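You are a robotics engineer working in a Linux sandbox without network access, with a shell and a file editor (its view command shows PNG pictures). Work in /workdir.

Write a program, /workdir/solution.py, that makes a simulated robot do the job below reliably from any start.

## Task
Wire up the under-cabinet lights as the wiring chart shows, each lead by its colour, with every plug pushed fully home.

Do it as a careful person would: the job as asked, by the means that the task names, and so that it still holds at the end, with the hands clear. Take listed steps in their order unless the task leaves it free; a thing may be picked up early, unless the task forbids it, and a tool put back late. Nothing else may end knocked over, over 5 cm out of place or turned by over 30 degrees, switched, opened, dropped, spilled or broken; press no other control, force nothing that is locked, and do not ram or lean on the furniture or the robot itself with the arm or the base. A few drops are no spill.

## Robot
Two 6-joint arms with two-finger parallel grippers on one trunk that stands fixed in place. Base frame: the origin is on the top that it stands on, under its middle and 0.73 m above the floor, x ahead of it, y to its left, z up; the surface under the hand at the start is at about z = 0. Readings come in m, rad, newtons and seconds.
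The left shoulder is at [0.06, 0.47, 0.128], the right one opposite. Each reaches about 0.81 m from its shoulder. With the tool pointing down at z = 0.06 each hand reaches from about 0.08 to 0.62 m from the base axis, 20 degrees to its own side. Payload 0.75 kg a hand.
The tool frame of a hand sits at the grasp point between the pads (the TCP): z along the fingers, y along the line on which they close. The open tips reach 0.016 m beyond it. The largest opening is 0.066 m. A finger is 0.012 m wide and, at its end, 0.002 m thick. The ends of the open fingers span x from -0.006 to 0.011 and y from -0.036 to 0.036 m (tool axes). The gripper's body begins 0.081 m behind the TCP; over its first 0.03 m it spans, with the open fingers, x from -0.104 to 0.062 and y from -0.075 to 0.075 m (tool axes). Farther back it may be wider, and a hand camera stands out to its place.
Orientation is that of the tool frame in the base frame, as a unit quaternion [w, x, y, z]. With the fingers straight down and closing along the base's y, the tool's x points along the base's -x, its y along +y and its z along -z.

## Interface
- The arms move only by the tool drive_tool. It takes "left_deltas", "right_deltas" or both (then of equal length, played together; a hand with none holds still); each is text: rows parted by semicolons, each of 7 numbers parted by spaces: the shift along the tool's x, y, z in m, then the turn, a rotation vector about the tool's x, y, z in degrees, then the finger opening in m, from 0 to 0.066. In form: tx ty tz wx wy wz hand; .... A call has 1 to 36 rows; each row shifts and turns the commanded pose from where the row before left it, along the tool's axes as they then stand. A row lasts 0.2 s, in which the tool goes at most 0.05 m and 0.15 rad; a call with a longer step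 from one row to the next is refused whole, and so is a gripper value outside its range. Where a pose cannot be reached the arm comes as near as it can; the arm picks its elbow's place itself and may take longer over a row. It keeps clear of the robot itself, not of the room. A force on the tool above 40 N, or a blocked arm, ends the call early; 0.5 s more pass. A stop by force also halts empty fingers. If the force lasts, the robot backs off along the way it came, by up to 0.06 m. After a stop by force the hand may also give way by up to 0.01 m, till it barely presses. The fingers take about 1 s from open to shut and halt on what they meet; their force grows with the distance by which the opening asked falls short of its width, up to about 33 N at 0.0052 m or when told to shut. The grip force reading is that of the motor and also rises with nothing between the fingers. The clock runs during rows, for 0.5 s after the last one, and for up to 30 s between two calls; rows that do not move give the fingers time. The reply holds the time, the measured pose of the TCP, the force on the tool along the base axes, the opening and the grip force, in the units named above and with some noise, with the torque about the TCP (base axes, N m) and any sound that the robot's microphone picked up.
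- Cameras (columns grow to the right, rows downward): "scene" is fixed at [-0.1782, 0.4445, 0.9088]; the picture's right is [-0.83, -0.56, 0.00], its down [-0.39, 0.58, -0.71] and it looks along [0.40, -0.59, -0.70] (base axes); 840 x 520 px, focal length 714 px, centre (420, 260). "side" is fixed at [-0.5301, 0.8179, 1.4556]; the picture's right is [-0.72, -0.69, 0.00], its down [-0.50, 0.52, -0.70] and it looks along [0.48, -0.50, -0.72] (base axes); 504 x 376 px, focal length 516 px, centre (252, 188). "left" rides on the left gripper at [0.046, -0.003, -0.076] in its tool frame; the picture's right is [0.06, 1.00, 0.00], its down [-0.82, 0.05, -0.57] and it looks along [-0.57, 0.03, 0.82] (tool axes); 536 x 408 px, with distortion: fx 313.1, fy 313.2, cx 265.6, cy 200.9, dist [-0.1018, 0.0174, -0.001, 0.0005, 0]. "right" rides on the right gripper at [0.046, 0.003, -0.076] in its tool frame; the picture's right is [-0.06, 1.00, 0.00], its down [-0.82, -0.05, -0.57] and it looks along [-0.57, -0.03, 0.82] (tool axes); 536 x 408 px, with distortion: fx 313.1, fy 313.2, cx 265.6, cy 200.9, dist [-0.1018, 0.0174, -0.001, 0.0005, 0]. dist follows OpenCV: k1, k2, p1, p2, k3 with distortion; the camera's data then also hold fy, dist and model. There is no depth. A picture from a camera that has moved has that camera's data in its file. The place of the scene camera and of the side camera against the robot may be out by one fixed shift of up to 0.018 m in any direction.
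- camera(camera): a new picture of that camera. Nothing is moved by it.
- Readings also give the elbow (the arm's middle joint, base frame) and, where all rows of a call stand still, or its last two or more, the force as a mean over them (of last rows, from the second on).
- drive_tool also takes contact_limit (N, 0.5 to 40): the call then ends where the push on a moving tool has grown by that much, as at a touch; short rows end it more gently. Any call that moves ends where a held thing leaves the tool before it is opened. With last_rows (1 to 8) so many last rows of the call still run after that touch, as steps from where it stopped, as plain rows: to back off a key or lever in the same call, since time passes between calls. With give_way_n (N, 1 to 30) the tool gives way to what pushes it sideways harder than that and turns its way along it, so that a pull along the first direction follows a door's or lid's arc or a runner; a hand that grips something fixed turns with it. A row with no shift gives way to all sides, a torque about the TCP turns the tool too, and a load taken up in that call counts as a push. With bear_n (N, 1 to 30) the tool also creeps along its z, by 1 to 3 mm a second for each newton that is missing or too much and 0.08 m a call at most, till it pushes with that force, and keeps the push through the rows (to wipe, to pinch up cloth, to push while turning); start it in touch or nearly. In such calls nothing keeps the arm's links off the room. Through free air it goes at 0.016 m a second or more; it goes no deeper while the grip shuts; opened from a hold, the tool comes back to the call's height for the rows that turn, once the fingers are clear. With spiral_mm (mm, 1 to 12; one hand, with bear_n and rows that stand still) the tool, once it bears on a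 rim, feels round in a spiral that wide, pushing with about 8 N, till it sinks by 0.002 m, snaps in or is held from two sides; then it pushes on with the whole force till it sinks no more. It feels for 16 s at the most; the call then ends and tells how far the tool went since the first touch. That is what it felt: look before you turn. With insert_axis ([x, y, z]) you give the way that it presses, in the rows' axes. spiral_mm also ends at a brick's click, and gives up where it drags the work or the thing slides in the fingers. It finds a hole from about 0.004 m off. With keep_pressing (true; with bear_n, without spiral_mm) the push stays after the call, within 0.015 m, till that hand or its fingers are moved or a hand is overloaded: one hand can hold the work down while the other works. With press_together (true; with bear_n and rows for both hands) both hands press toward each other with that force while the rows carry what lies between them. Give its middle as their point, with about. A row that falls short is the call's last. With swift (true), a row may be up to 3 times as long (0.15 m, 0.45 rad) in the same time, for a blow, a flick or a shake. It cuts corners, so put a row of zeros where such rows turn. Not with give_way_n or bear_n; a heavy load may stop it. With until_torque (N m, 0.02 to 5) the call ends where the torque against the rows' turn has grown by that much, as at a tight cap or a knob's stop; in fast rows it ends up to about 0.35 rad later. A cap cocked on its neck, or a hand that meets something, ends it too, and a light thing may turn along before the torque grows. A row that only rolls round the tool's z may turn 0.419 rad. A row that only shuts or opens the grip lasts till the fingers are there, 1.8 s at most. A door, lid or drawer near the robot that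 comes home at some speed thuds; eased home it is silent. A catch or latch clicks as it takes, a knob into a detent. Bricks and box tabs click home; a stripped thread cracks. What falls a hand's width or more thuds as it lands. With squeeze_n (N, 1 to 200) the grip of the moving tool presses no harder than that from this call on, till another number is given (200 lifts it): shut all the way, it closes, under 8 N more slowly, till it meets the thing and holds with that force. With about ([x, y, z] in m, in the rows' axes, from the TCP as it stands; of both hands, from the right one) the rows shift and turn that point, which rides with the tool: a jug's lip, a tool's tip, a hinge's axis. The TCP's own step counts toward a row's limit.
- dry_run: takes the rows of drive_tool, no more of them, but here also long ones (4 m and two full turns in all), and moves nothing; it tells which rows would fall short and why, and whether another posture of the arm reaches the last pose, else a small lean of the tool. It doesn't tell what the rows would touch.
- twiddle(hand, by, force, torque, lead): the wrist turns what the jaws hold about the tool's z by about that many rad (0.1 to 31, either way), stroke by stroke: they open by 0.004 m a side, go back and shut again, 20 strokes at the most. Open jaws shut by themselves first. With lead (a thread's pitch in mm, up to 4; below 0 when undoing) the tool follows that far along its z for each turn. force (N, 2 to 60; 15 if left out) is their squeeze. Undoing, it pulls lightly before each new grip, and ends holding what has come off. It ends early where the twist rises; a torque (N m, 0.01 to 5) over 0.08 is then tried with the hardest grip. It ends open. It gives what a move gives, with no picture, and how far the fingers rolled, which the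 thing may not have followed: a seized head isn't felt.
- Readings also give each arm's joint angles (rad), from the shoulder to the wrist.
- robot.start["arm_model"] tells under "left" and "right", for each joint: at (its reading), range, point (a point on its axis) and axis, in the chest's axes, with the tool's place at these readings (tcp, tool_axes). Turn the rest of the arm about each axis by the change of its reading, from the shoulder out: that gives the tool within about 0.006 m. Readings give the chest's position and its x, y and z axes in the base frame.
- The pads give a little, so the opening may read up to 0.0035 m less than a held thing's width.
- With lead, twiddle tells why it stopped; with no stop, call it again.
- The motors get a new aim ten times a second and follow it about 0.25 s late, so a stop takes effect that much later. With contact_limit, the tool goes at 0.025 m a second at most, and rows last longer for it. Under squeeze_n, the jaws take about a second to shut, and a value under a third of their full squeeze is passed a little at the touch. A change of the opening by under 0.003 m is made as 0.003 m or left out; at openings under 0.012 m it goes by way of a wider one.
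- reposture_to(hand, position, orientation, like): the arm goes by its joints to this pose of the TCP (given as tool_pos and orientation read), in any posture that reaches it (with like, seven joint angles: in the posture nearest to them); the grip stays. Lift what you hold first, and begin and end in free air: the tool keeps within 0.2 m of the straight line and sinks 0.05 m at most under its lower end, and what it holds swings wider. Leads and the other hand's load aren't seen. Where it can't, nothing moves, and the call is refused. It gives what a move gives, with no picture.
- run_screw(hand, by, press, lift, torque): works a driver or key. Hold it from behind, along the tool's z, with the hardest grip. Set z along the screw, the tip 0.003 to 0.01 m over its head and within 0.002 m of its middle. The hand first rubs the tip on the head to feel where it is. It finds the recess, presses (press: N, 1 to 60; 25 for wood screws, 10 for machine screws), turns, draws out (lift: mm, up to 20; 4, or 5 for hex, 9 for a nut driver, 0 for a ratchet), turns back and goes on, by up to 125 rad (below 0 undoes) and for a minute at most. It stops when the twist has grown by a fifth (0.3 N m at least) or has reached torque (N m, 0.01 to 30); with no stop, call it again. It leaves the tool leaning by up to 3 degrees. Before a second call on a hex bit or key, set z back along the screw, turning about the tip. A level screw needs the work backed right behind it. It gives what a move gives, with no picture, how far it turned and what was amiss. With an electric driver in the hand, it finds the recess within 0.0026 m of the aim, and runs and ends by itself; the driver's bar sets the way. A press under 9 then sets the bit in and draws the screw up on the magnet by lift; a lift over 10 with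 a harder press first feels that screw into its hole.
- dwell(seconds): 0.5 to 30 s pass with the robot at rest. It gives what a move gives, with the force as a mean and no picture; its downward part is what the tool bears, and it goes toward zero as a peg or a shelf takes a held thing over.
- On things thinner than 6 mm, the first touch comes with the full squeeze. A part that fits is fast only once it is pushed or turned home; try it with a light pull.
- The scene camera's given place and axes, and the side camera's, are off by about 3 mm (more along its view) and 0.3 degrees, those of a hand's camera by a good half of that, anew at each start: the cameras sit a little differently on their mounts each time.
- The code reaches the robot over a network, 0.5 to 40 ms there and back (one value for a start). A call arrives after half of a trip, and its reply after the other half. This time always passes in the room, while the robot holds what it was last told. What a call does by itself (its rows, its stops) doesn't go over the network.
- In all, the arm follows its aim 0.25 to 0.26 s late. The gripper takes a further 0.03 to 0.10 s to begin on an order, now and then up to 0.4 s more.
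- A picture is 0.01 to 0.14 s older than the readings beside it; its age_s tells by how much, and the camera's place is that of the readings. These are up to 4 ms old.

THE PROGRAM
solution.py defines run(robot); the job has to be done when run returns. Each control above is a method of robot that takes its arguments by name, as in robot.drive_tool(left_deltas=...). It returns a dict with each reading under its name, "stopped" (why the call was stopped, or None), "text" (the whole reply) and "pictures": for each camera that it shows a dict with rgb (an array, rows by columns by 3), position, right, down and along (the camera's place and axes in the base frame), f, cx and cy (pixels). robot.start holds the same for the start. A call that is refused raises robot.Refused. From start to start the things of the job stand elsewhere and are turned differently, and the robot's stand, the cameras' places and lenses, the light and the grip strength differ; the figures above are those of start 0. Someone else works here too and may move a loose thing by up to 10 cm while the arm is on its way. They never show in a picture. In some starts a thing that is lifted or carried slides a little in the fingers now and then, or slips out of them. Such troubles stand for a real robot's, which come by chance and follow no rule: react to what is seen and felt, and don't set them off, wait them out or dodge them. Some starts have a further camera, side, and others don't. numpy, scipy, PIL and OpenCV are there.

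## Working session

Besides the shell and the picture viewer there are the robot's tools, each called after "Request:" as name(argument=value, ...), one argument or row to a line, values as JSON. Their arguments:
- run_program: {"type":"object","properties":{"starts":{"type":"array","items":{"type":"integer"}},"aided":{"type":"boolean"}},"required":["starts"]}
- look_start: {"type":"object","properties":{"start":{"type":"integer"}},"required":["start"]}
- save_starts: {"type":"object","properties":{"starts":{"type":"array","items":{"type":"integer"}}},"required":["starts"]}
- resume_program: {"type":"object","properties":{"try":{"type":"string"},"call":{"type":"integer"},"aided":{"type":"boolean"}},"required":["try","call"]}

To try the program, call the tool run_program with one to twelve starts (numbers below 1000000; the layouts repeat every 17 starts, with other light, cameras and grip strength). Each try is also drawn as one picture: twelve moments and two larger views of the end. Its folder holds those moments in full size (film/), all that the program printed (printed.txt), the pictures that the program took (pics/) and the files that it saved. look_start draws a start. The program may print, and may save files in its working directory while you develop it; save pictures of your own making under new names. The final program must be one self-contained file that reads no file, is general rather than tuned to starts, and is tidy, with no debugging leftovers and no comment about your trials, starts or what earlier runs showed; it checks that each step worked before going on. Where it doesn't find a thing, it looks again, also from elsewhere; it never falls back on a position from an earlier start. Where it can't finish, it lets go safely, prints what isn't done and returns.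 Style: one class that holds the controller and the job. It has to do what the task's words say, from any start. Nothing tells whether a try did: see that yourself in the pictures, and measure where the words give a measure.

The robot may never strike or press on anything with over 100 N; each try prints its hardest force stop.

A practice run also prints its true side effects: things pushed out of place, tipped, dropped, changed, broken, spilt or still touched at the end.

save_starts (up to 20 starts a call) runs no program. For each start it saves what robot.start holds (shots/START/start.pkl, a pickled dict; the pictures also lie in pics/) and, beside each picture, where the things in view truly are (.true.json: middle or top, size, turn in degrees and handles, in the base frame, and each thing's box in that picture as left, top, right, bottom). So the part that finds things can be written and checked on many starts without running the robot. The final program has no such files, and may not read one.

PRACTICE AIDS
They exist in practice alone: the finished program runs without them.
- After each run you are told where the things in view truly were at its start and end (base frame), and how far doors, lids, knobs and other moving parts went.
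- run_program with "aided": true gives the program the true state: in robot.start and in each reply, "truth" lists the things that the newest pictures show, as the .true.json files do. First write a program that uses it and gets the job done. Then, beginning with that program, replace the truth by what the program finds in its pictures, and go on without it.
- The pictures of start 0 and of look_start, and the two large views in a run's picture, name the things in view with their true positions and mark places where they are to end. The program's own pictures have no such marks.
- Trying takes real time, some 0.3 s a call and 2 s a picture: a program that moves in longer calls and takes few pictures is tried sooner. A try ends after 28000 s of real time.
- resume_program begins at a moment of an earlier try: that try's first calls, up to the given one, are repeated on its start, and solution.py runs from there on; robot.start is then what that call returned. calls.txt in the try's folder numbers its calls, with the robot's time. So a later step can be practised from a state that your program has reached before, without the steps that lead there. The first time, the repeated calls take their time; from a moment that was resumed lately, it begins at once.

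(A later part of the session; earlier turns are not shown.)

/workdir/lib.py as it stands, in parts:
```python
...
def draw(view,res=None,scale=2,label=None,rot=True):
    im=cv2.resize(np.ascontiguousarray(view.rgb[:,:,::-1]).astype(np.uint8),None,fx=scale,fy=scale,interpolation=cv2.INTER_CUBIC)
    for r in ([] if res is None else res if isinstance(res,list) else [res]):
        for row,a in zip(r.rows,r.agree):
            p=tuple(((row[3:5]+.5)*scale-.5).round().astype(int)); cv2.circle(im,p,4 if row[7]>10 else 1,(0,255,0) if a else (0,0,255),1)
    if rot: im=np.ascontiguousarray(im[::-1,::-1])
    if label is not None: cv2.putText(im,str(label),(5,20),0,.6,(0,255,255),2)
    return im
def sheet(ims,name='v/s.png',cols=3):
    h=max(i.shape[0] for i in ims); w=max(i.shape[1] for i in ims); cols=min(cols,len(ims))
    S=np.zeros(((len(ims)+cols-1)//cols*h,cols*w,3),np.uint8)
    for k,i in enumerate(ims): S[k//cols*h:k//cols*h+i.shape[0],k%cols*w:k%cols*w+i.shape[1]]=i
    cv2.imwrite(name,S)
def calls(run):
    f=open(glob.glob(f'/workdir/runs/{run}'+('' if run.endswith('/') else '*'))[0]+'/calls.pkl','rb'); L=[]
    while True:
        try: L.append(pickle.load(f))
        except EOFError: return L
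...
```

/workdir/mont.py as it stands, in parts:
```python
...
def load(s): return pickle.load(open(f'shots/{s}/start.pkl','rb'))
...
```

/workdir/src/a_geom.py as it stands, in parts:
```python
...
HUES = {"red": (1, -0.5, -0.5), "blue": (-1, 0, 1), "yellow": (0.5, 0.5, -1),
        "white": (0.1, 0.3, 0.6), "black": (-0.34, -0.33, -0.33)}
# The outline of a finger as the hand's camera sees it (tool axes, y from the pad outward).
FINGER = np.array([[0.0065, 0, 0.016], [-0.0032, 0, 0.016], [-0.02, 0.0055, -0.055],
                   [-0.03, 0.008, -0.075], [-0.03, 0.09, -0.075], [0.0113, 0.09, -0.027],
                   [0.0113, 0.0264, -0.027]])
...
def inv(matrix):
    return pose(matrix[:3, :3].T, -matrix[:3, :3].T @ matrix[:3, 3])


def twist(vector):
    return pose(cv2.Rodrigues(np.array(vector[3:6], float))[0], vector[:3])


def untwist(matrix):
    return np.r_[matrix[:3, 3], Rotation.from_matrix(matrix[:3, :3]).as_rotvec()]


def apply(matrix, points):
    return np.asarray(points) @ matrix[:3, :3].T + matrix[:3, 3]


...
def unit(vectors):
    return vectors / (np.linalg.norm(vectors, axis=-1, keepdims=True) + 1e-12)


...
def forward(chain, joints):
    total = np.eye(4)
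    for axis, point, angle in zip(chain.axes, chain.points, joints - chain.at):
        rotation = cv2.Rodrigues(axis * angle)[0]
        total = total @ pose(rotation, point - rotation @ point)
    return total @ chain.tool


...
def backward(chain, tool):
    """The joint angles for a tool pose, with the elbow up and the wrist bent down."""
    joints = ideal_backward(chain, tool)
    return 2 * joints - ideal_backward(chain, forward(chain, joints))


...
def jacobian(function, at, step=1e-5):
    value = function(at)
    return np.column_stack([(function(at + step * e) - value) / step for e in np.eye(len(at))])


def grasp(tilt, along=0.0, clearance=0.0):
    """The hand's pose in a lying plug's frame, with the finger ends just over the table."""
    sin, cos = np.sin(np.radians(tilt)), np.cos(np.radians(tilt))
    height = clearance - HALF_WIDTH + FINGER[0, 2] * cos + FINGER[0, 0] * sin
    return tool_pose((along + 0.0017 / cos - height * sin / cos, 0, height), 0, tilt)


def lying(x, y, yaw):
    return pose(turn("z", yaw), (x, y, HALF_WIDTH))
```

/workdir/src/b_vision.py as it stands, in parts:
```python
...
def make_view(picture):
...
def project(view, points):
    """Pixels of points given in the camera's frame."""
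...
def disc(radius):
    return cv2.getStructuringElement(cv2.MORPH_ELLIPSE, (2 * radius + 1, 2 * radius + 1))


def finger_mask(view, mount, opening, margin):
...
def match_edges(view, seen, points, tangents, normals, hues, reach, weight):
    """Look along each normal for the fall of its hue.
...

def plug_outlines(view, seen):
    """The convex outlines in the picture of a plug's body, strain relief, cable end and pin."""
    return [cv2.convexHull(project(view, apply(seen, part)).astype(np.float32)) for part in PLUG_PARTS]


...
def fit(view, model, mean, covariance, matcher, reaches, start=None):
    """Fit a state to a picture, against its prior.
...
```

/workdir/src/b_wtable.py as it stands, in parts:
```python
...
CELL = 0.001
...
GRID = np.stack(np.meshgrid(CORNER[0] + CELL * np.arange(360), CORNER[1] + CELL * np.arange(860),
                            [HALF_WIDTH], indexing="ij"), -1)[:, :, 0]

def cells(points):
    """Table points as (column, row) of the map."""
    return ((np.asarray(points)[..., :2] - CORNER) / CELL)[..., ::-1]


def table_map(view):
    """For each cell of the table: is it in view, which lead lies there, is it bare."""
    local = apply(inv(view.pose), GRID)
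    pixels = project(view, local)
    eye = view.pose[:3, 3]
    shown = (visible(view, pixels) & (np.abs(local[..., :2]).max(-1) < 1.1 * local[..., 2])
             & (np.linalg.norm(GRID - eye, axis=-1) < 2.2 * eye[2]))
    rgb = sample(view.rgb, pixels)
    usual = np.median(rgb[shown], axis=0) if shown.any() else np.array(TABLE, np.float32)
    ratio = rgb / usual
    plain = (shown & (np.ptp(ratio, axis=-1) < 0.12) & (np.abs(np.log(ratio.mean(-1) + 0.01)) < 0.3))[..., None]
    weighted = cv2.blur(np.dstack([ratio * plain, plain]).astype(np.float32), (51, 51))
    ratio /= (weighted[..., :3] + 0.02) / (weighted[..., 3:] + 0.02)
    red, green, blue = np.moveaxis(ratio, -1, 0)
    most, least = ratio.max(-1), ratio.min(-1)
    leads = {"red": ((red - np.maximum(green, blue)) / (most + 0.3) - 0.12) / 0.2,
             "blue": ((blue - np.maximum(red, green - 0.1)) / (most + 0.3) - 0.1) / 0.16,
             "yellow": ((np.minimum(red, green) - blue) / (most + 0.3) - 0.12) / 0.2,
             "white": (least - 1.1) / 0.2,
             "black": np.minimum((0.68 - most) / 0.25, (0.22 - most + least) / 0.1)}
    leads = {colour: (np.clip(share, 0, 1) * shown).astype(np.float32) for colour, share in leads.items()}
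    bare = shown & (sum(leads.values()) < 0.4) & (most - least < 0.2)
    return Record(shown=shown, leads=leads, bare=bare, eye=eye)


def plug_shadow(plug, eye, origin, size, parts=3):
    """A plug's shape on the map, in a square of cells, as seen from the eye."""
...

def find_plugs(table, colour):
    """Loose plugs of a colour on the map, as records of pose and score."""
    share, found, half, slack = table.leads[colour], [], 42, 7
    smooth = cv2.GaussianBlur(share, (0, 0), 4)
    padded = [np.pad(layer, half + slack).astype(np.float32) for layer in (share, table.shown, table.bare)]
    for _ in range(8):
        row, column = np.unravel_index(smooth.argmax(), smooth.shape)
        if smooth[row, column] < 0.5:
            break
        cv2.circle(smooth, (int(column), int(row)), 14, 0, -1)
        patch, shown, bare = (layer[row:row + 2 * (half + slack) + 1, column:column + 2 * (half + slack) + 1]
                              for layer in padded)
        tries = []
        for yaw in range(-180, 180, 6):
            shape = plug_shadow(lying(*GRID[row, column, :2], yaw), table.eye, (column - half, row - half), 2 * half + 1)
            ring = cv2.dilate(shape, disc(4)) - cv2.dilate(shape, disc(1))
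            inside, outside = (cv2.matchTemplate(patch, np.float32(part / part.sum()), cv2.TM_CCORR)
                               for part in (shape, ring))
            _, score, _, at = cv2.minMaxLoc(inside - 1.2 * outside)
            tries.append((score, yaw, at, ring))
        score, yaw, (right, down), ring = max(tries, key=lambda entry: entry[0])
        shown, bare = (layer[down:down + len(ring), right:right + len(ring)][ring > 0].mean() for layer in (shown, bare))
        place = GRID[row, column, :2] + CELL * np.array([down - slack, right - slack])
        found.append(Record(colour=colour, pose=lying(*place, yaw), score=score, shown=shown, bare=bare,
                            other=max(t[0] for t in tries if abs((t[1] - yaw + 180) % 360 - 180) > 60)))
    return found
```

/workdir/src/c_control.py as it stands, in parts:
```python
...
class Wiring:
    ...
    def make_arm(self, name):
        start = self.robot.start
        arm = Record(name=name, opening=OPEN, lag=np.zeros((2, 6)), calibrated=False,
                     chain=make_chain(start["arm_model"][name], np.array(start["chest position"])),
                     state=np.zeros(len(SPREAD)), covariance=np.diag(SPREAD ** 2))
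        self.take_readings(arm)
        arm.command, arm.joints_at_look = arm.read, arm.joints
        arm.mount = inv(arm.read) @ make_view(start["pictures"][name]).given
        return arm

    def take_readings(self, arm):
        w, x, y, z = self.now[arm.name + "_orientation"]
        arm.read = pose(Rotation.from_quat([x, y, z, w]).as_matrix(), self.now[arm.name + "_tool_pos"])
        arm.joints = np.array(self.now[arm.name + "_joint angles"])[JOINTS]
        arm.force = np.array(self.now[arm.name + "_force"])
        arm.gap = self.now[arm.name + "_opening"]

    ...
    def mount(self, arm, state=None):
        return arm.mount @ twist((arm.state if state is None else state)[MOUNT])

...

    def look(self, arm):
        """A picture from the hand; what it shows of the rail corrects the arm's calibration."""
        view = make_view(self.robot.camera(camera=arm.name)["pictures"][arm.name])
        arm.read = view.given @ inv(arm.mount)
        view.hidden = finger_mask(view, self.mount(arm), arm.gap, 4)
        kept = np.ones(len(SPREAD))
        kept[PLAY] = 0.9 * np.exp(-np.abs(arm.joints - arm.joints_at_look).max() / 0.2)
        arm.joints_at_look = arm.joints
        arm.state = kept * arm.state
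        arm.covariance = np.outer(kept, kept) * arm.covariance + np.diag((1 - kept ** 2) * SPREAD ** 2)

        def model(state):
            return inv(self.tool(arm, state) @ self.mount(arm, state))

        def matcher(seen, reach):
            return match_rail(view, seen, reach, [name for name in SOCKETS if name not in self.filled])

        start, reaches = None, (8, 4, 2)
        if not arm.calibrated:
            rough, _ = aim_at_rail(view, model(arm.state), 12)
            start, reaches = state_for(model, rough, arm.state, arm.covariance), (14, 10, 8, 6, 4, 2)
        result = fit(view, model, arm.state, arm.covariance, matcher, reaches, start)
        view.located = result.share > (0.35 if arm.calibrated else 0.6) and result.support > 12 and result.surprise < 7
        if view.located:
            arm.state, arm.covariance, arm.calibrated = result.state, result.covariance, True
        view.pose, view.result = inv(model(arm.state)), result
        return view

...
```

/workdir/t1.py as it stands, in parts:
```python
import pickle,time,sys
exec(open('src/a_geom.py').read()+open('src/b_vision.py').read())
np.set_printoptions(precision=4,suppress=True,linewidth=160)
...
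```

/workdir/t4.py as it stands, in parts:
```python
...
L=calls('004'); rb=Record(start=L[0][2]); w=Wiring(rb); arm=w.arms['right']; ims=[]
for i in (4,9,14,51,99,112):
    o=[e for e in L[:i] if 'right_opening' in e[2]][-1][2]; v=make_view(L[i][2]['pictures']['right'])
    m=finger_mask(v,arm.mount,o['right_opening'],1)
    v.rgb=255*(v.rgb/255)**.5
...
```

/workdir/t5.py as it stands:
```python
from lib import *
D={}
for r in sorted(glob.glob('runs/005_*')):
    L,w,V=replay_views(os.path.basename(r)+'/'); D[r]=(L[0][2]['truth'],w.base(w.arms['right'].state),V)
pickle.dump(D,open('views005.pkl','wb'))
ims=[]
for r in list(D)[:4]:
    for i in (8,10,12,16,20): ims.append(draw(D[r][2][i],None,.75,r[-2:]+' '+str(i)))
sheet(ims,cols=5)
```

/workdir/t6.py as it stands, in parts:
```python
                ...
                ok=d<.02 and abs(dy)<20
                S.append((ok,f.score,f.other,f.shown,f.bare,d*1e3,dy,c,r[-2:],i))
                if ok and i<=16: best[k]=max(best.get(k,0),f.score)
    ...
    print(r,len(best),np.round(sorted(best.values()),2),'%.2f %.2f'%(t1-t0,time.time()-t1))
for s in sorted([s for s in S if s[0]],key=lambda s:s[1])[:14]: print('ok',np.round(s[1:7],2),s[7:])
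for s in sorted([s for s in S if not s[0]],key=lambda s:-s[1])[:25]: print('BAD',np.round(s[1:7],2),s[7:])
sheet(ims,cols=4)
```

View /workdir/v/s.png

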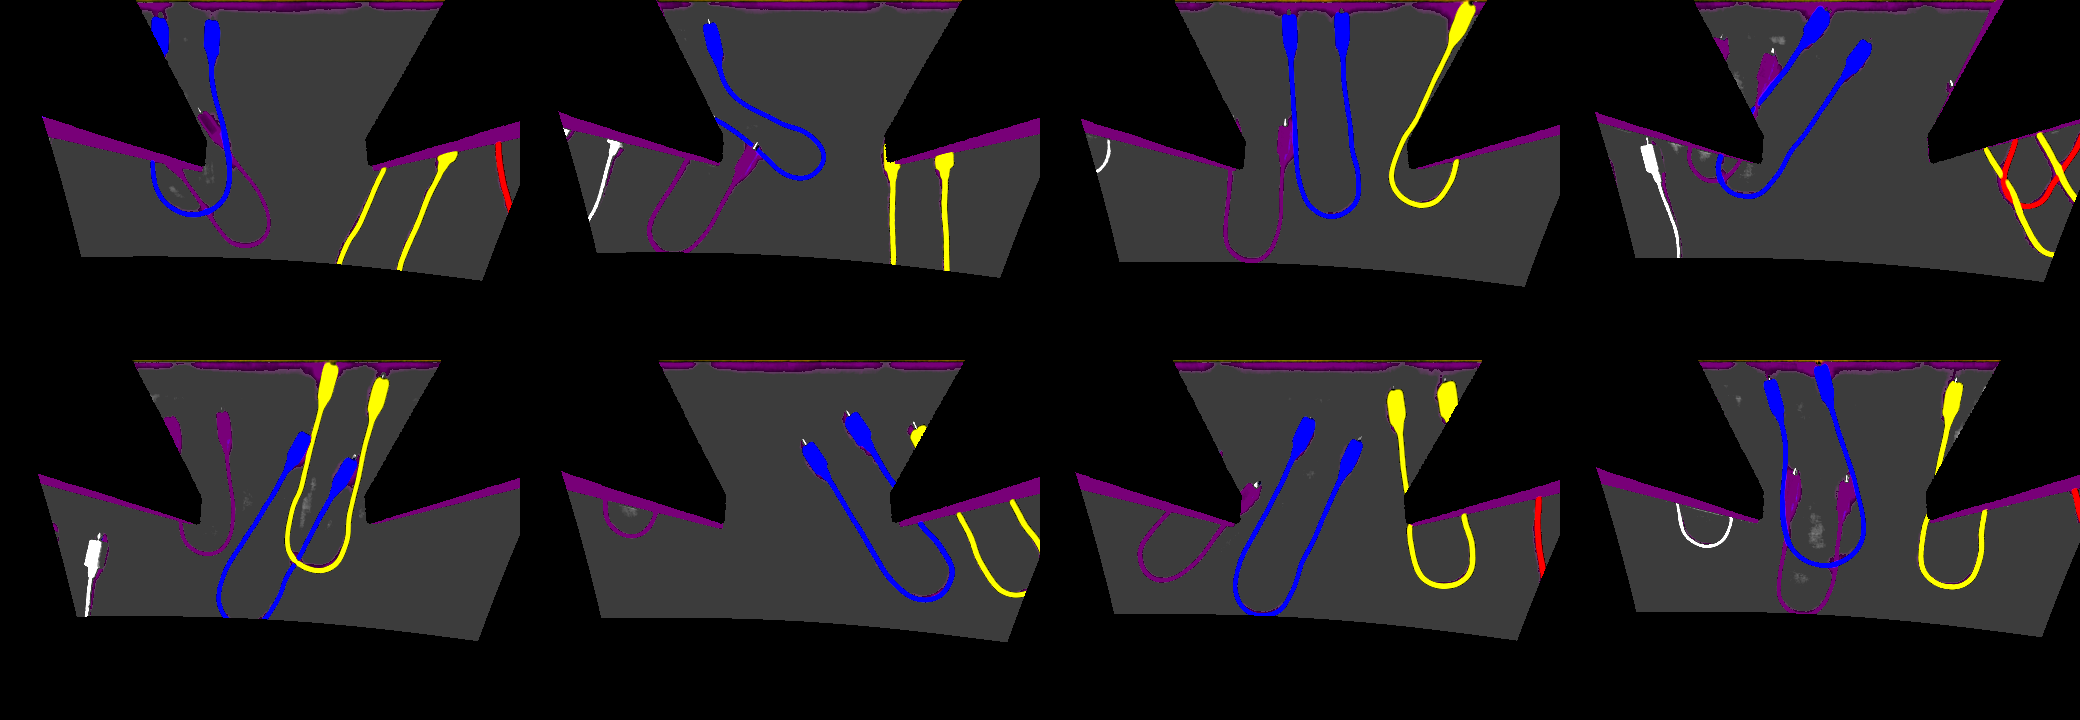

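```bash
cd /workdir && cat > t7.py <<'EOF'
from lib import *
D=pickle.load(open('views005.pkl','rb'))
for r,(tr,B,V) in list(D.items())[:5]:
    dark=np.max([v.rgb.max(2) for v in V.values()],axis=0)<70
    v=V[12]; L0=calls(os.path.basename(r)+'/')[0][2]; w=Wiring(Record(start=L0)); m=finger_mask(v,w.arms['right'].mount,.0659,0)>0
    cols=list(range(4,160,22))+list(range(400,536,22))
    print([int(np.argmax(m[:,c])-np.argmax(dark[:,c]&dark[np.minimum(np.arange(408)+6,407),c])) for c in cols], 'inner',[(int(np.argmin(m[y,:268][::-1]==0)-np.argmax(dark[y,:268][::-1])),int(np.argmax(m[y,268:])-np.argmax(dark[y,268:]))) for y in (165,220,300,400)])
EOF
python3 t7.py
```

```text
[30, 28, 25, 23, 21, 19, 18, 14, 18, 20, 22, 24, 26, 29, 31] inner [(-4, -6), (-5, -3), (-1, -21), (5, -47)]
[27, 25, 23, 21, 19, 17, 14, 10, 14, 16, 17, 18, 20, 23, 24] inner [(-6, -3), (-6, 0), (-3, 4), (2, -16)]
[17, 16, 15, 12, 11, 10, 7, 5, 10, 12, 13, 15, 16, 17, 19] inner [(-4, -9), (-2, -6), (1, -4), (7, 2)]
[8, 7, 6, 4, 4, 3, 1, 1, 5, 6, 8, 9, 11, 11, 13] inner [(5, -4), (8, -2), (13, 2), (21, 6)]
[16, 15, 13, 11, 10, 9, 8, 5, 7, 7, 9, 10, 11, 13, 14] inner [(-4, -4), (-2, -1), (2, 3), (7, -17)]
```

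```bash
cd /workdir && cat > t8.py <<'EOF'
from lib import *
from scipy.optimize import least_squares
D=pickle.load(open('views005.pkl','rb'))
def lines(m):
    rear=np.array([m[0],m[1],.016]); front=np.array([m[2],m[1],.016])
    return [(np.array([m[0],m[1]+m[7],.016]),np.array([m[3],.0264,-.027]),np.array([1.,0,0]),.03,.6,16),(rear,front,np.array([0,-1.,0]),.15,.85,6),(front,np.array([m[4],m[5],-.055]),np.array([0,-1.,0]),.03,.55,14)]
def pts(m,gap):
    P=[];T=[];N=[]
    for side in(1,-1):
        f=np.array([1,side,1])
        for a,b,n,s0,s1,k in lines(m):
            s=np.linspace(s0,s1,k)[:,None]; P.append((a+s*(b-a)+[0,gap/2,0])*f); T.append(np.tile(unit(b-a)*f,(k,1))); N.append(np.tile(n*f,(k,1)))
    return map(np.concatenate,(P,T,N))
m0=np.array([.008,0,-.002,.0145,-.02,.0055,0,0.0005])
cams=[]
for s in range(17):
    d=pickle.load(open(f'shots/{s}/start.pkl','rb')); w=Wiring(Record(start=d))
    for h in('right','left'):
        v=make_view(d['pictures'][h]); r=f'runs/005_start{s}'
        if h=='right' and r in D: v=D[r][2][10]; v.hidden*=0
        cams.append((s,h,v,w.arms[h].mount,d[h+'_opening']))
cov=np.diag(np.r_[[.002]*3,[.003]*3]**2); m=m0.copy(); X=np.zeros((len(cams),6))
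for it in range(3):
    R=[]
    for k,(s,h,v,M,gap) in enumerate(cams):
        P,T,N=pts(m,gap)
        def matcher(seen,reach):
            rows=match_edges(v,seen,P,T,N,np.tile(HUES['black'],(len(P),1)),reach,1.0); return rows
        r=fit(v,lambda x:inv(M@twist(x)),np.zeros(6),cov,matcher,(24,12,6,4,3)); X[k]=r.state
        idx=[np.linalg.norm(P-p,axis=1).argmin() for p in r.rows[:,:3]]; R.append((idx,r))
    def res(x):
        out=[]; m=x[:8]; X=x[8:].reshape(-1,6)
        for (s,h,v,M,gap),(idx,r),xx in zip(cams,R,X):
            P=next(pts(m,gap))[idx]; out.append(((project(v,apply(inv(M@twist(xx)),P))-r.rows[:,3:5])*r.rows[:,5:7]).sum(1)*np.sqrt(r.rows[:,7])); out.append(.5*xx/np.sqrt(np.diag(cov)))
        return np.concatenate(out+[(m-m0)/np.array([.01,.001,.01,.01,.01,.003,1,.001])*.5])
    o=least_squares(res,np.r_[m,X.ravel()],loss='soft_l1',x_scale=.001,max_nfev=6); m=o.x[:8]; X=o.x[8:].reshape(-1,6)
    print(m*1e3,'shares',np.round(sorted(r.share for _,r in R),2)[::3])
print('mount mean',X.mean(0)*1e3,'sd',X.std(0)*1e3)
print((X[:,:3]*1e3).round(1).T)
sheet([draw(cams[k][2],R[k][1],1.2,cams[k][:2])[100:400] for k in (0,1,2,3,4,5)],cols=3)
EOF
python3 t8.py
```

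```text
[  7.7625   0.4717  -2.3965  14.759  -21.0006   3.9701  -0.       1.1826] shares [0.35 0.46 0.51 0.54 0.57 0.6  0.61 0.64 0.65 0.67 0.68 0.69]
[  8.3785  -0.0233  -1.1767  15.7276 -24.5948   5.89     0.       3.2354] shares [0.69 0.79 0.83 0.88 0.92 0.96 0.97 0.99 0.99 1.   1.   1.  ]
[  8.5242  -0.0257  -1.1705  15.722  -24.9309   6.0402  -0.       2.703 ] shares [0.71 0.79 0.85 0.88 0.92 0.96 0.97 0.99 0.99 1.   1.   1.  ]
mount mean [ 0.0752  0.0212 -0.0329 -0.039   0.205   0.7637] sd [0.8169 1.2693 1.9902 1.2488 1.2175 2.4231]
[[-0.8  0.1  0.3  1.6  0.1  0.2  0.9  0.2 -0.7  0.1 -0.3  0.7  0.1  0.2 -0.4 -1.4  0.3  0.2  1.5 -0.9  0.8 -1.9  1.1  1.3 -0.7  0.1 -0.4 -0.1  1.1 -0.2 -1.4  0.9  0.4
  -0.4]
 [-1.6  0.1  2.6 -0.3 -1.6  0.8  0.   0.6  0.5 -3.3  0.6 -1.1  0.3 -1.3  1.1  0.2 -0.7  0.8  3.4 -0.9  1.3 -1.   1.1 -1.1 -0.2  0.7 -1.3 -0.6 -0.4  1.8 -0.9  0.5  0.4
   0.1]
 [-2.  -0.6 -0.5  0.   1.9  0.3  1.2 -2.1  3.  -2.2  0.7 -3.2  0.  -3.9 -1.7 -2.4  1.5  2.6 -1.3  2.9  0.2  1.5 -1.4  2.1  1.7 -1.6  3.7  1.9 -2.7 -0.8 -2.7  1.3 -0.6
   2.3]]
```

View /workdir/v/s.png

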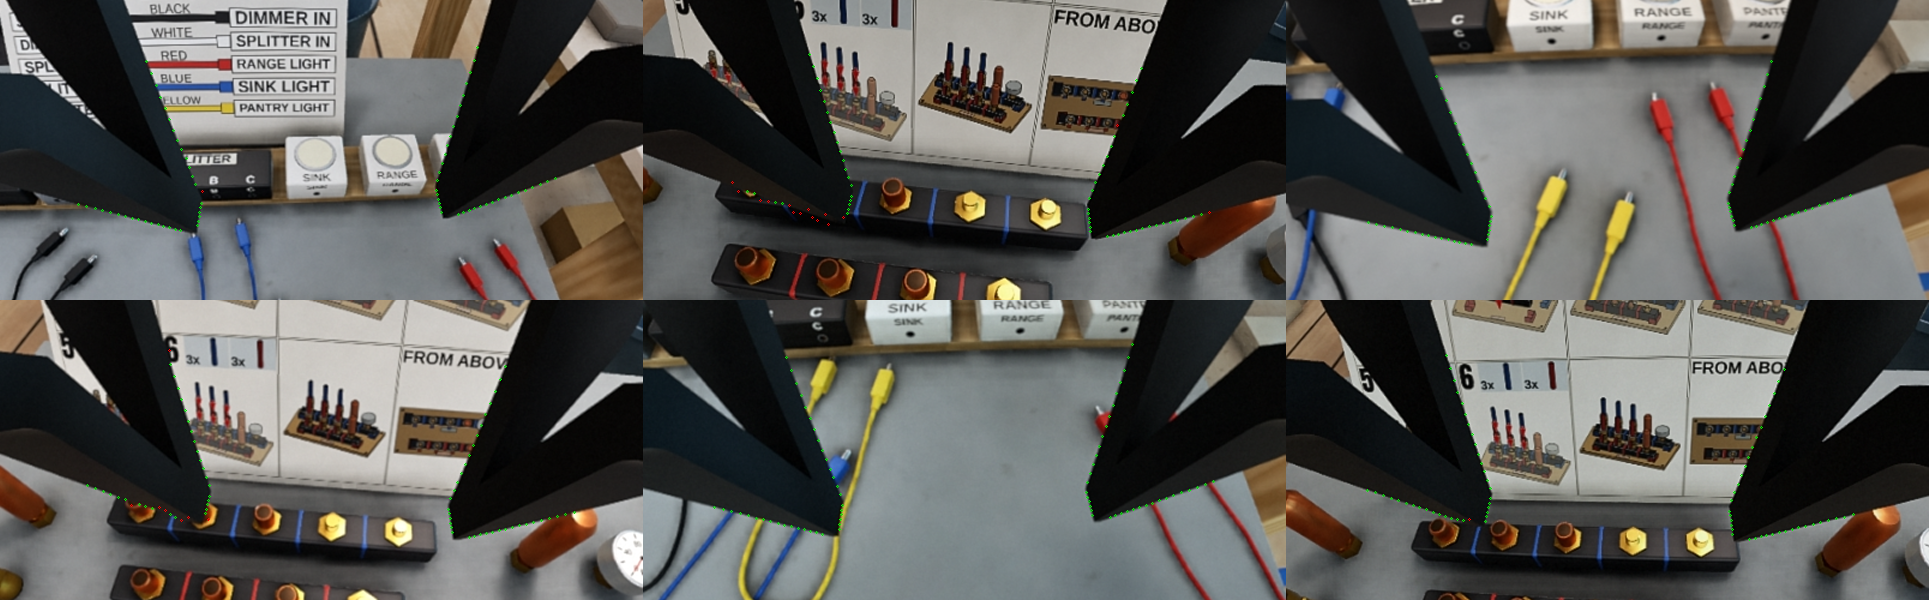

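```bash
cd /workdir && python3 - <<'EOF'
p='src/a_geom.py'; s=open(p).read()
a=s.index('FINGER = '); b=s.index('OPEN = ')
s=s[:a]+'''FINGER = np.array([[0.0174, 0.032, -0.037], [0.0085, 0.0027, 0.016], [0.0085, 0, 0.016], [-0.0012, 0, 0.016],
                   [-0.025, 0.006, -0.055], [-0.033, 0.008, -0.075], [-0.033, 0.09, -0.075],
                   [0.0174, 0.09, -0.037]])
PAD_MIDDLE, FINGER_HEEL, FINGER_END = 0.0037, 0.0085, 0.016
'''+s[b:]
s=s.replace("FINGER[0, 2] * cos + FINGER[0, 0] * sin","FINGER_END * cos + FINGER_HEEL * sin").replace("along + 0.0017 / cos","along + PAD_MIDDLE / cos")
open(p,'w').write(s)
p='src/b_vision.py'; s=open(p).read()
s=s.replace('''def plug_outlines(''','''def match_fingers(view, seen, reach, opening):
    """Matches for the edges of both fingers near their ends."""
    parts = []
    for first, last, normal, share in ((1, 0, (1, 0, 0), np.linspace(0.03, 0.5, 16)),
                                       (2, 3, (0, -1, 0), np.linspace(0.15, 0.85, 6)),
                                       (3, 4, (0, -1, 0), np.linspace(0.03, 0.55, 14))):
        edge = FINGER[last] - FINGER[first]
        points = FINGER[first] + [0, opening / 2, 0] + share[:, None] * edge
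        parts += [np.stack(np.broadcast_arrays(points, unit(edge), normal)) * [1, side, 1] for side in (1, -1)]
    points, tangents, normals = np.concatenate(parts, axis=1)
    return match_edges(view, seen, points, tangents, normals, np.tile(HUES["black"], (len(points), 1)), reach, 1.0)


def plug_outlines(''')
open(p,'w').write(s)
p='src/c_control.py'; s=open(p).read()
s=s.replace('''        arm.mount = inv(arm.read) @ make_view(start["pictures"][name]).given
        return arm
''','''        view = make_view(start["pictures"][name])
        arm.mount = inv(arm.read) @ view.given
        self.measure_fingers(arm, view)
        return arm
''')
s=s.replace('''    def look(self, arm):''','''    def measure_fingers(self, arm, view):
        """Learn from the fingers' edges how the camera sits on the hand."""
        result = fit(view, lambda state: inv(self.mount(arm, state)), arm.state, arm.covariance,
                     lambda seen, reach: match_fingers(view, seen, reach, arm.gap), (24, 12, 6, 4, 3))
        arm.fingers_known = result.share > 0.75
        if arm.fingers_known:
            arm.state, arm.covariance = result.state, result.covariance

    def look(self, arm):''')
s=s.replace('''        view.hidden = finger_mask(view, self.mount(arm), arm.gap, 4)
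''','''        if not arm.fingers_known:
            self.measure_fingers(arm, view)
        view.hidden = finger_mask(view, self.mount(arm), arm.gap, 3 if arm.fingers_known else 20)
''')
open(p,'w').write(s)
p='src/b_wtable.py'; s=open(p).read()
a=s.index('def find_plugs')
s=s[:a]+'''def find_plugs(table, colour):
    """Loose plugs of a colour on the map, as records of pose and score."""
    half, slack, found = 48, 7, []
    share, shown, bare = (np.pad(layer, half + slack).astype(np.float32)
                          for layer in (table.leads[colour], table.shown, table.bare))
    blobs = cv2.GaussianBlur(table.leads[colour], (0, 0), 4) - 0.7 * cv2.GaussianBlur(table.leads[colour], (0, 0), 14)
    for _ in range(8):
        row, column = np.unravel_index(blobs.argmax(), blobs.shape)
        if blobs[row, column] < 0.35:
            break
        patch = share[row:row + 2 * (half + slack) + 1, column:column + 2 * (half + slack) + 1]

        def attempt(yaw):
            shape = plug_shadow(lying(*GRID[row, column, :2], yaw), table.eye,
                                (column - half, row - half), 2 * half + 1)
            around = cv2.dilate(shape, disc(6))
            inside, near = (cv2.matchTemplate(patch, np.float32(part), cv2.TM_CCORR) for part in (shape, around))
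            _, score, _, at = cv2.minMaxLoc(inside / (shape.sum() + near - inside))
            return score, yaw, at, shape, around

        best = max(map(attempt, range(-180, 180, 15)), key=lambda entry: entry[0])
        score, yaw, (right, down), shape, around = max(map(attempt, best[1] + np.arange(-9, 10, 3)),
                                                       key=lambda entry: entry[0])
        square = np.s_[row + down:row + down + len(shape), column + right:column + right + len(shape)]
        plug = lying(*(GRID[row, column, :2] + CELL * np.array([down - slack, right - slack])), yaw)
        cv2.circle(blobs, (int(column), int(row)), 9, 0, -1)
        found.append(Record(colour=colour, pose=plug, score=score, shown=shown[square][around > shape].mean(),
                            bare=bare[square][around > shape].mean()))
        if score > 0.45:
            share[square] *= 1 - shape
            for along in (-0.012, 0.012):
                cv2.circle(blobs, cells(apply(plug, [along, 0, 0])).round().astype(int), 9, 0, -1)
    return found
'''
s=s.replace('''"black": np.minimum((0.68 - most) / 0.25, (0.22 - most + least) / 0.1)}''','''"black": np.minimum((0.65 - RAIL_SHADOW - most) / 0.22, (0.22 - most + least) / 0.1)}''')
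s=s.replace('''

def cells(''','''RAIL_SHADOW = np.interp(GRID[..., 0], (-0.016, -0.004), (0, 0.25))


def cells(''')
open(p,'w').write(s)
EOF
sed -i 's/f.score,f.other,f.shown/f.score,0,f.shown/; s/for s in sorted(\[s for s in S if not s\[0\]\]/for s in sorted([s for s in S if not s[0] and s[3]>.75]/; s/if s\[0\]\],key/if s[0] and s[3]>.85],key/' t6.py; python3 t5.py; python3 t6.py; cp v/s.png v/s2.png; sed -i 's/m=finger_mask(v,arm.mount,/m=finger_mask(v,w.mount(arm),/; s/(4,9,14,51,99,112)/(4,9,51)/' t4.py; python3 t4.py
```

```text
runs/005_start1 10 [0.63 0.76 0.79 0.8  0.84 0.85 0.85 0.86 0.87 0.9 ] 0.09 0.68
runs/005_start10 10 [0.8  0.8  0.8  0.82 0.84 0.85 0.86 0.87 0.87 0.89] 0.13 1.04
runs/005_start13 10 [0.81 0.81 0.82 0.82 0.82 0.83 0.84 0.86 0.86 0.89] 0.09 0.29
runs/005_start15 10 [0.78 0.81 0.82 0.84 0.86 0.86 0.86 0.87 0.87 0.88] 0.09 0.84
runs/005_start2 10 [0.79 0.8  0.8  0.84 0.85 0.85 0.85 0.86 0.87 0.88] 0.09 0.89
runs/005_start3 10 [0.73 0.77 0.85 0.86 0.86 0.86 0.86 0.87 0.87 0.88] 0.09 0.50
runs/005_start5 10 [0.75 0.75 0.8  0.82 0.83 0.85 0.85 0.85 0.85 0.87] 0.12 0.49
runs/005_start7 10 [0.75 0.77 0.78 0.79 0.84 0.87 0.87 0.88 0.88 0.89] 0.12 0.90
ok [0.02 0.   0.98 0.53 4.51 6.  ] ('blue', 't2', 18)
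ok [ 0.02  0.    0.89  0.6   6.37 19.  ] ('white', '13', 24)
ok [ 0.04  0.    1.    0.77  0.61 12.  ] ('white', 't3', 14)
ok [ 0.04  0.    0.89  0.43 13.98 -3.  ] ('blue', 't2', 20)
ok [0.05 0.   1.   0.74 1.56 9.  ] ('white', 't3', 22)
ok [ 0.05  0.    1.    0.8  17.98  8.  ] ('white', 't5', 16)
ok [0.05 0.   1.   0.75 1.89 9.  ] ('white', 't3', 16)
ok [ 0.05  0.    1.    0.74  0.52 12.  ] ('white', 't3', 24)
ok [ 0.05  0.    1.    0.84 16.14  2.  ] ('white', 't5', 24)
ok [ 0.05  0.    1.    0.79 17.16  5.  ] ('white', 't5', 24)
ok [0.05 0.   1.   0.86 7.01 3.  ] ('white', '15', 12)
ok [ 0.05  0.    1.    0.83 16.34  5.  ] ('white', 't5', 16)
ok [ 0.05  0.    1.    0.85 12.98 -5.  ] ('white', 't7', 14)
ok [ 0.05  0.    1.    0.86 17.14 -5.  ] ('white', '13', 14)
BAD [  0.7    0.     0.85   0.79   8.48 178.  ] ('black', 't5', 20)
BAD [  0.68   0.     1.     0.25 412.62 127.  ] ('blue', '15', 8)
BAD [   0.68    0.      0.88    0.73    5.33 -172.  ] ('black', 't3', 18)
BAD [  0.68   0.     1.     0.24 426.76  88.  ] ('blue', '13', 8)
BAD [  0.68   0.     1.     0.23 501.25  93.  ] ('blue', 't1', 8)
BAD [  0.67   0.     1.     0.25 383.46 115.  ] ('blue', 't5', 8)
BAD [   0.67    0.      1.      0.83   10.85 -170.  ] ('black', 't2', 18)
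BAD [  0.67   0.     1.     0.23 351.86 120.  ] ('blue', 't2', 8)
BAD [  0.67   0.     1.     0.23 377.82  56.  ] ('blue', 't3', 8)
BAD [  0.66   0.     1.     0.22 463.99  74.  ] ('blue', 't7', 8)
BAD [   0.65    0.      0.88    0.62   11.72 -176.  ] ('black', 't5', 18)
BAD [  0.64   0.     0.84   0.19 125.23   3.  ] ('white', 't2', 20)
BAD [   0.63    0.      1.      0.63   18.71 -170.  ] ('black', 't1', 18)
BAD [  0.62   0.     1.     0.17 522.81  72.  ] ('blue', '10', 8)
BAD [ 0.62  0.    0.8   0.51 21.36  8.  ] ('black', 't7', 10)
BAD [ 0.61  0.    0.89  0.37 70.53 -4.  ] ('black', '15', 20)
BAD [ 0.6   0.    0.82  0.71 28.81  2.  ] ('yellow', 't1', 8)
BAD [   0.58    0.      0.94    0.73   16.77 -179.  ] ('black', 't1', 12)
BAD [ 0.56  0.    0.8   0.66 25.34 -4.  ] ('yellow', 't2', 18)
BAD [   0.53    0.      0.82    0.73    7.01 -171.  ] ('white', 't3', 22)
BAD [   0.52    0.      0.81    0.32  126.08 -177.  ] ('red', '13', 8)
BAD [ 0.51  0.    0.82  0.68 26.9   5.  ] ('black', 't7', 10)
BAD [   0.49    0.      1.      0.71  117.42 -162.  ] ('blue', 't1', 12)
BAD [ 0.49  0.    0.82  0.73 32.92 -4.  ] ('yellow', 't1', 12)
BAD [   0.48    0.      0.89    0.61  133.66 -165.  ] ('blue', 't1', 20)
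```

View /workdir/v/s.png

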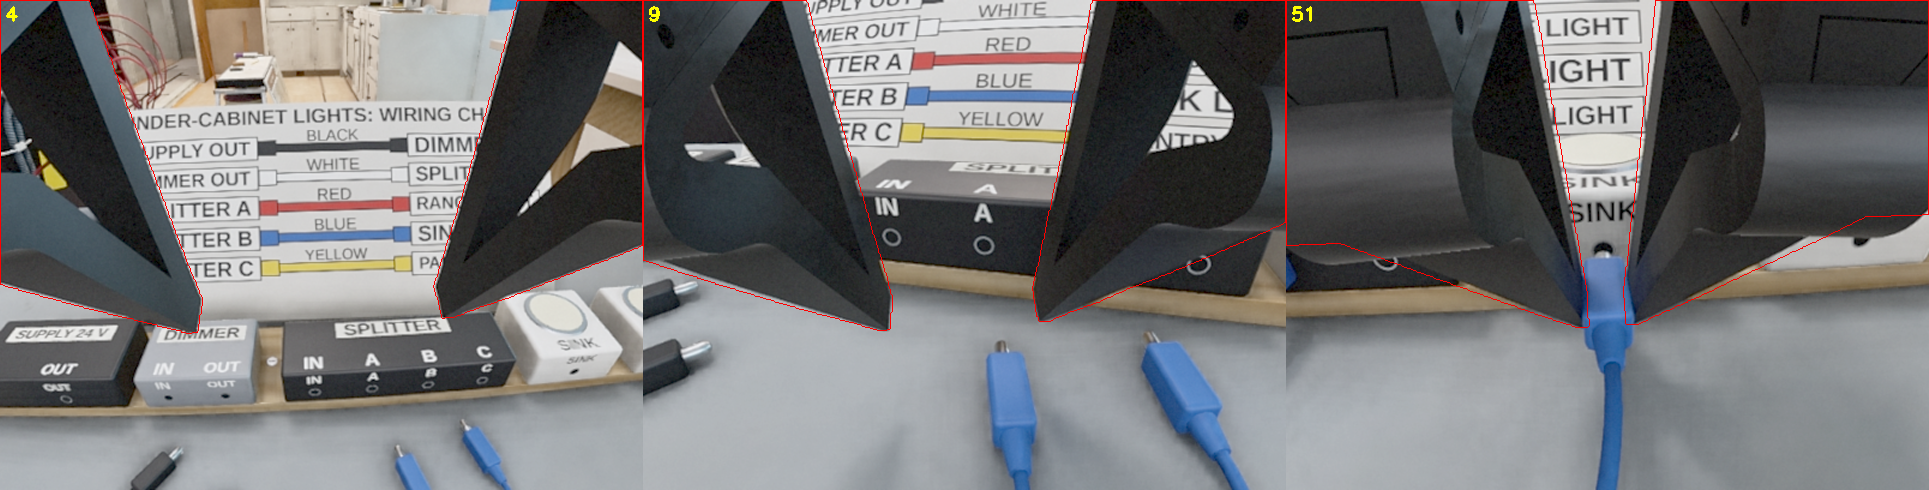

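```bash
cd /workdir && python3 - <<'EOF'
p='src/a_geom.py'; s=open(p).read()
s=s.replace("[0.0174, 0.032, -0.037]","[0.0157, 0.0264, -0.027]").replace("[0.0174, 0.09, -0.037]","[0.0157, 0.09, -0.027]")
open(p,'w').write(s)
p='src/b_vision.py'; s=open(p).read()
s=s.replace("np.linspace(0.03, 0.5, 16)","np.linspace(0.03, 0.6, 16)")
open(p,'w').write(s)
EOF
cat > t9.py <<'EOF'
from lib import *
L=calls('004'); w=Wiring(Record(start=L[0][2])); a=w.arms['right']; cmd=a.read
for i,e in enumerate(L):
    if e[0]!='drive_tool': continue
    for row in e[1]['right_deltas'].split(';'):
        r=np.array(row.split(),float); cmd=cmd@twist(np.r_[r[:3],np.radians(r[3:6])])
    w.now=e[2]; w.take_readings(a)
    if e[2]['stopped']: cmd=a.read
    if i in range(49,63) or i in range(70,74):
        q=backward(a.chain,a.read); J=jacobian(lambda q:np.r_[forward(a.chain,q)[:3,3],untwist(forward(a.chain,q)@inv(a.read))[3:]],q)
        print(i,'c-q',((backward(a.chain,cmd)-q)*1e3).round(1),'JtF',(-J.T@np.r_[a.force,0,0,0]).round(2),'JtW',(-J.T@np.r_[a.force,e[2]['right_wrist_torque']]).round(2),e[2]['right_wrist_torque'])
EOF
python3 t9.py
```

```text
49 c-q [-0.7  7.2 -6.  -4.8 -4.  -2.6] JtF [ 0.2  -0.59 -2.36 -0.12 -1.13 -0.  ] JtW [ 0.15 -0.39 -2.16 -0.1  -0.93  0.01] [0.11, -0.17, 0.05]
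50 c-q [ -2.9 -10.5   5.3   1.3  -4.3  -5. ] JtF [-0.16 -0.11  2.42  0.13  1.33  0.  ] JtW [-0.09 -0.39  2.14  0.08  1.05 -0.02] [-0.12, 0.25, -0.07]
52 c-q [-2.8 -3.1 -5.9  3.2 -0.7 -7.1] JtF [-0.54 -0.63 -0.78 -0.19 -0.19  0.  ] JtW [-0.48 -0.89 -1.04 -0.14 -0.47  0.02] [-0.22, 0.18, -0.06]
53 c-q [ -3.5   4.9 -13.4   2.9   4.4  -8.1] JtF [-0.31 -0.57 -2.19 -0.22 -0.98 -0.  ] JtW [-0.29 -0.67 -2.29 -0.19 -1.09  0.02] [-0.1, 0.06, -0.02]
54 c-q [ -4.    8.  -13.6  -1.8   5.6  -4.8] JtF [-0.18 -0.54 -2.95 -0.24 -1.41 -0.  ] JtW [-0.29 -0.35 -2.75 -0.15 -1.2   0.08] [0.06, -0.19, 0.11]
55 c-q [ -5.1   5.  -12.3  -8.2  -0.4   1.7] JtF [ 0.03 -1.49 -4.21 -0.27 -1.88 -0.  ] JtW [-0.05 -1.32 -4.03 -0.25 -1.69  0.03] [0.12, -0.14, 0.08]
56 c-q [ -5.9   6.6 -12.6 -15.3  -6.5   7.2] JtF [ 0.31 -0.91 -4.62 -0.21 -2.29 -0.  ] JtW [ 0.22 -0.73 -4.44 -0.19 -2.1   0.05] [0.11, -0.14, 0.09]
57 c-q [-10.2  10.7 -18.5 -10.9  -9.   -2.4] JtF [-0.67 -0.01 -5.56 -0.51 -2.91 -0.  ] JtW [-0.69  0.18 -5.37 -0.48 -2.73  0.  ] [0.05, -0.19, 0.02]
58 c-q [-12.6  12.8 -20.2 -15.8 -14.8  -2.4] JtF [-0.77  1.06 -6.44 -0.58 -3.67 -0.  ] JtW [-0.76  1.28 -6.22 -0.58 -3.47 -0.04] [0.08, -0.2, -0.01]
59 c-q [-12.1  11.7 -21.7 -15.2 -12.1  -0.8] JtF [-0.84  0.73 -5.9  -0.56 -3.29 -0.  ] JtW [-0.78  0.77 -5.86 -0.55 -3.28 -0.04] [-0.05, -0.06, -0.06]
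60 c-q [-15.4  14.4 -26.4  -9.1 -12.   -9. ] JtF [-0.6   1.3  -7.04 -0.57 -4.09 -0.  ] JtW [-0.61  1.59 -6.75 -0.51 -3.81 -0.  ] [0.05, -0.3, 0.01]
62 c-q [ -3.3   8.5  -9.7 -16.9  -4.    9. ] JtF [-0.51  0.5  -2.09 -0.24 -1.2  -0.  ] JtW [-0.5   0.53 -2.07 -0.22 -1.19  0.  ] [-0.03, -0.04, -0.01]
70 c-q [-1.4  7.   4.5  4.3 -1.6 -2.5] JtF [-0.35  1.    0.95  0.06  0.2   0.  ] JtW [-0.28  0.88  0.82  0.1   0.01  0.01] [-0.18, -0.01, -0.07]
71 c-q [ 5.2 14.7  9.6 -9.3 -7.  16.3] JtF [-0.45  3.3   2.02  0.24 -0.06 -0.  ] JtW [-0.28  2.91  1.63  0.18 -0.48 -0.01] [-0.35, 0.19, -0.17]
72 c-q [ 2.5 21.3  7.4 -0.9 -2.2 11. ] JtF [-0.62  4.61  2.41  0.28 -0.26 -0.  ] JtW [-0.52  4.29  2.1   0.19 -0.54  0.01] [-0.22, 0.23, -0.1]
73 c-q [-5.3 21.5 -0.2  1.7 -7.   2.3] JtF [-0.09  3.49 -1.65 -0.25 -1.95 -0.  ] JtW [-0.13  3.33 -1.81 -0.25 -2.04  0.08] [-0.09, 0.14, 0.04]
```

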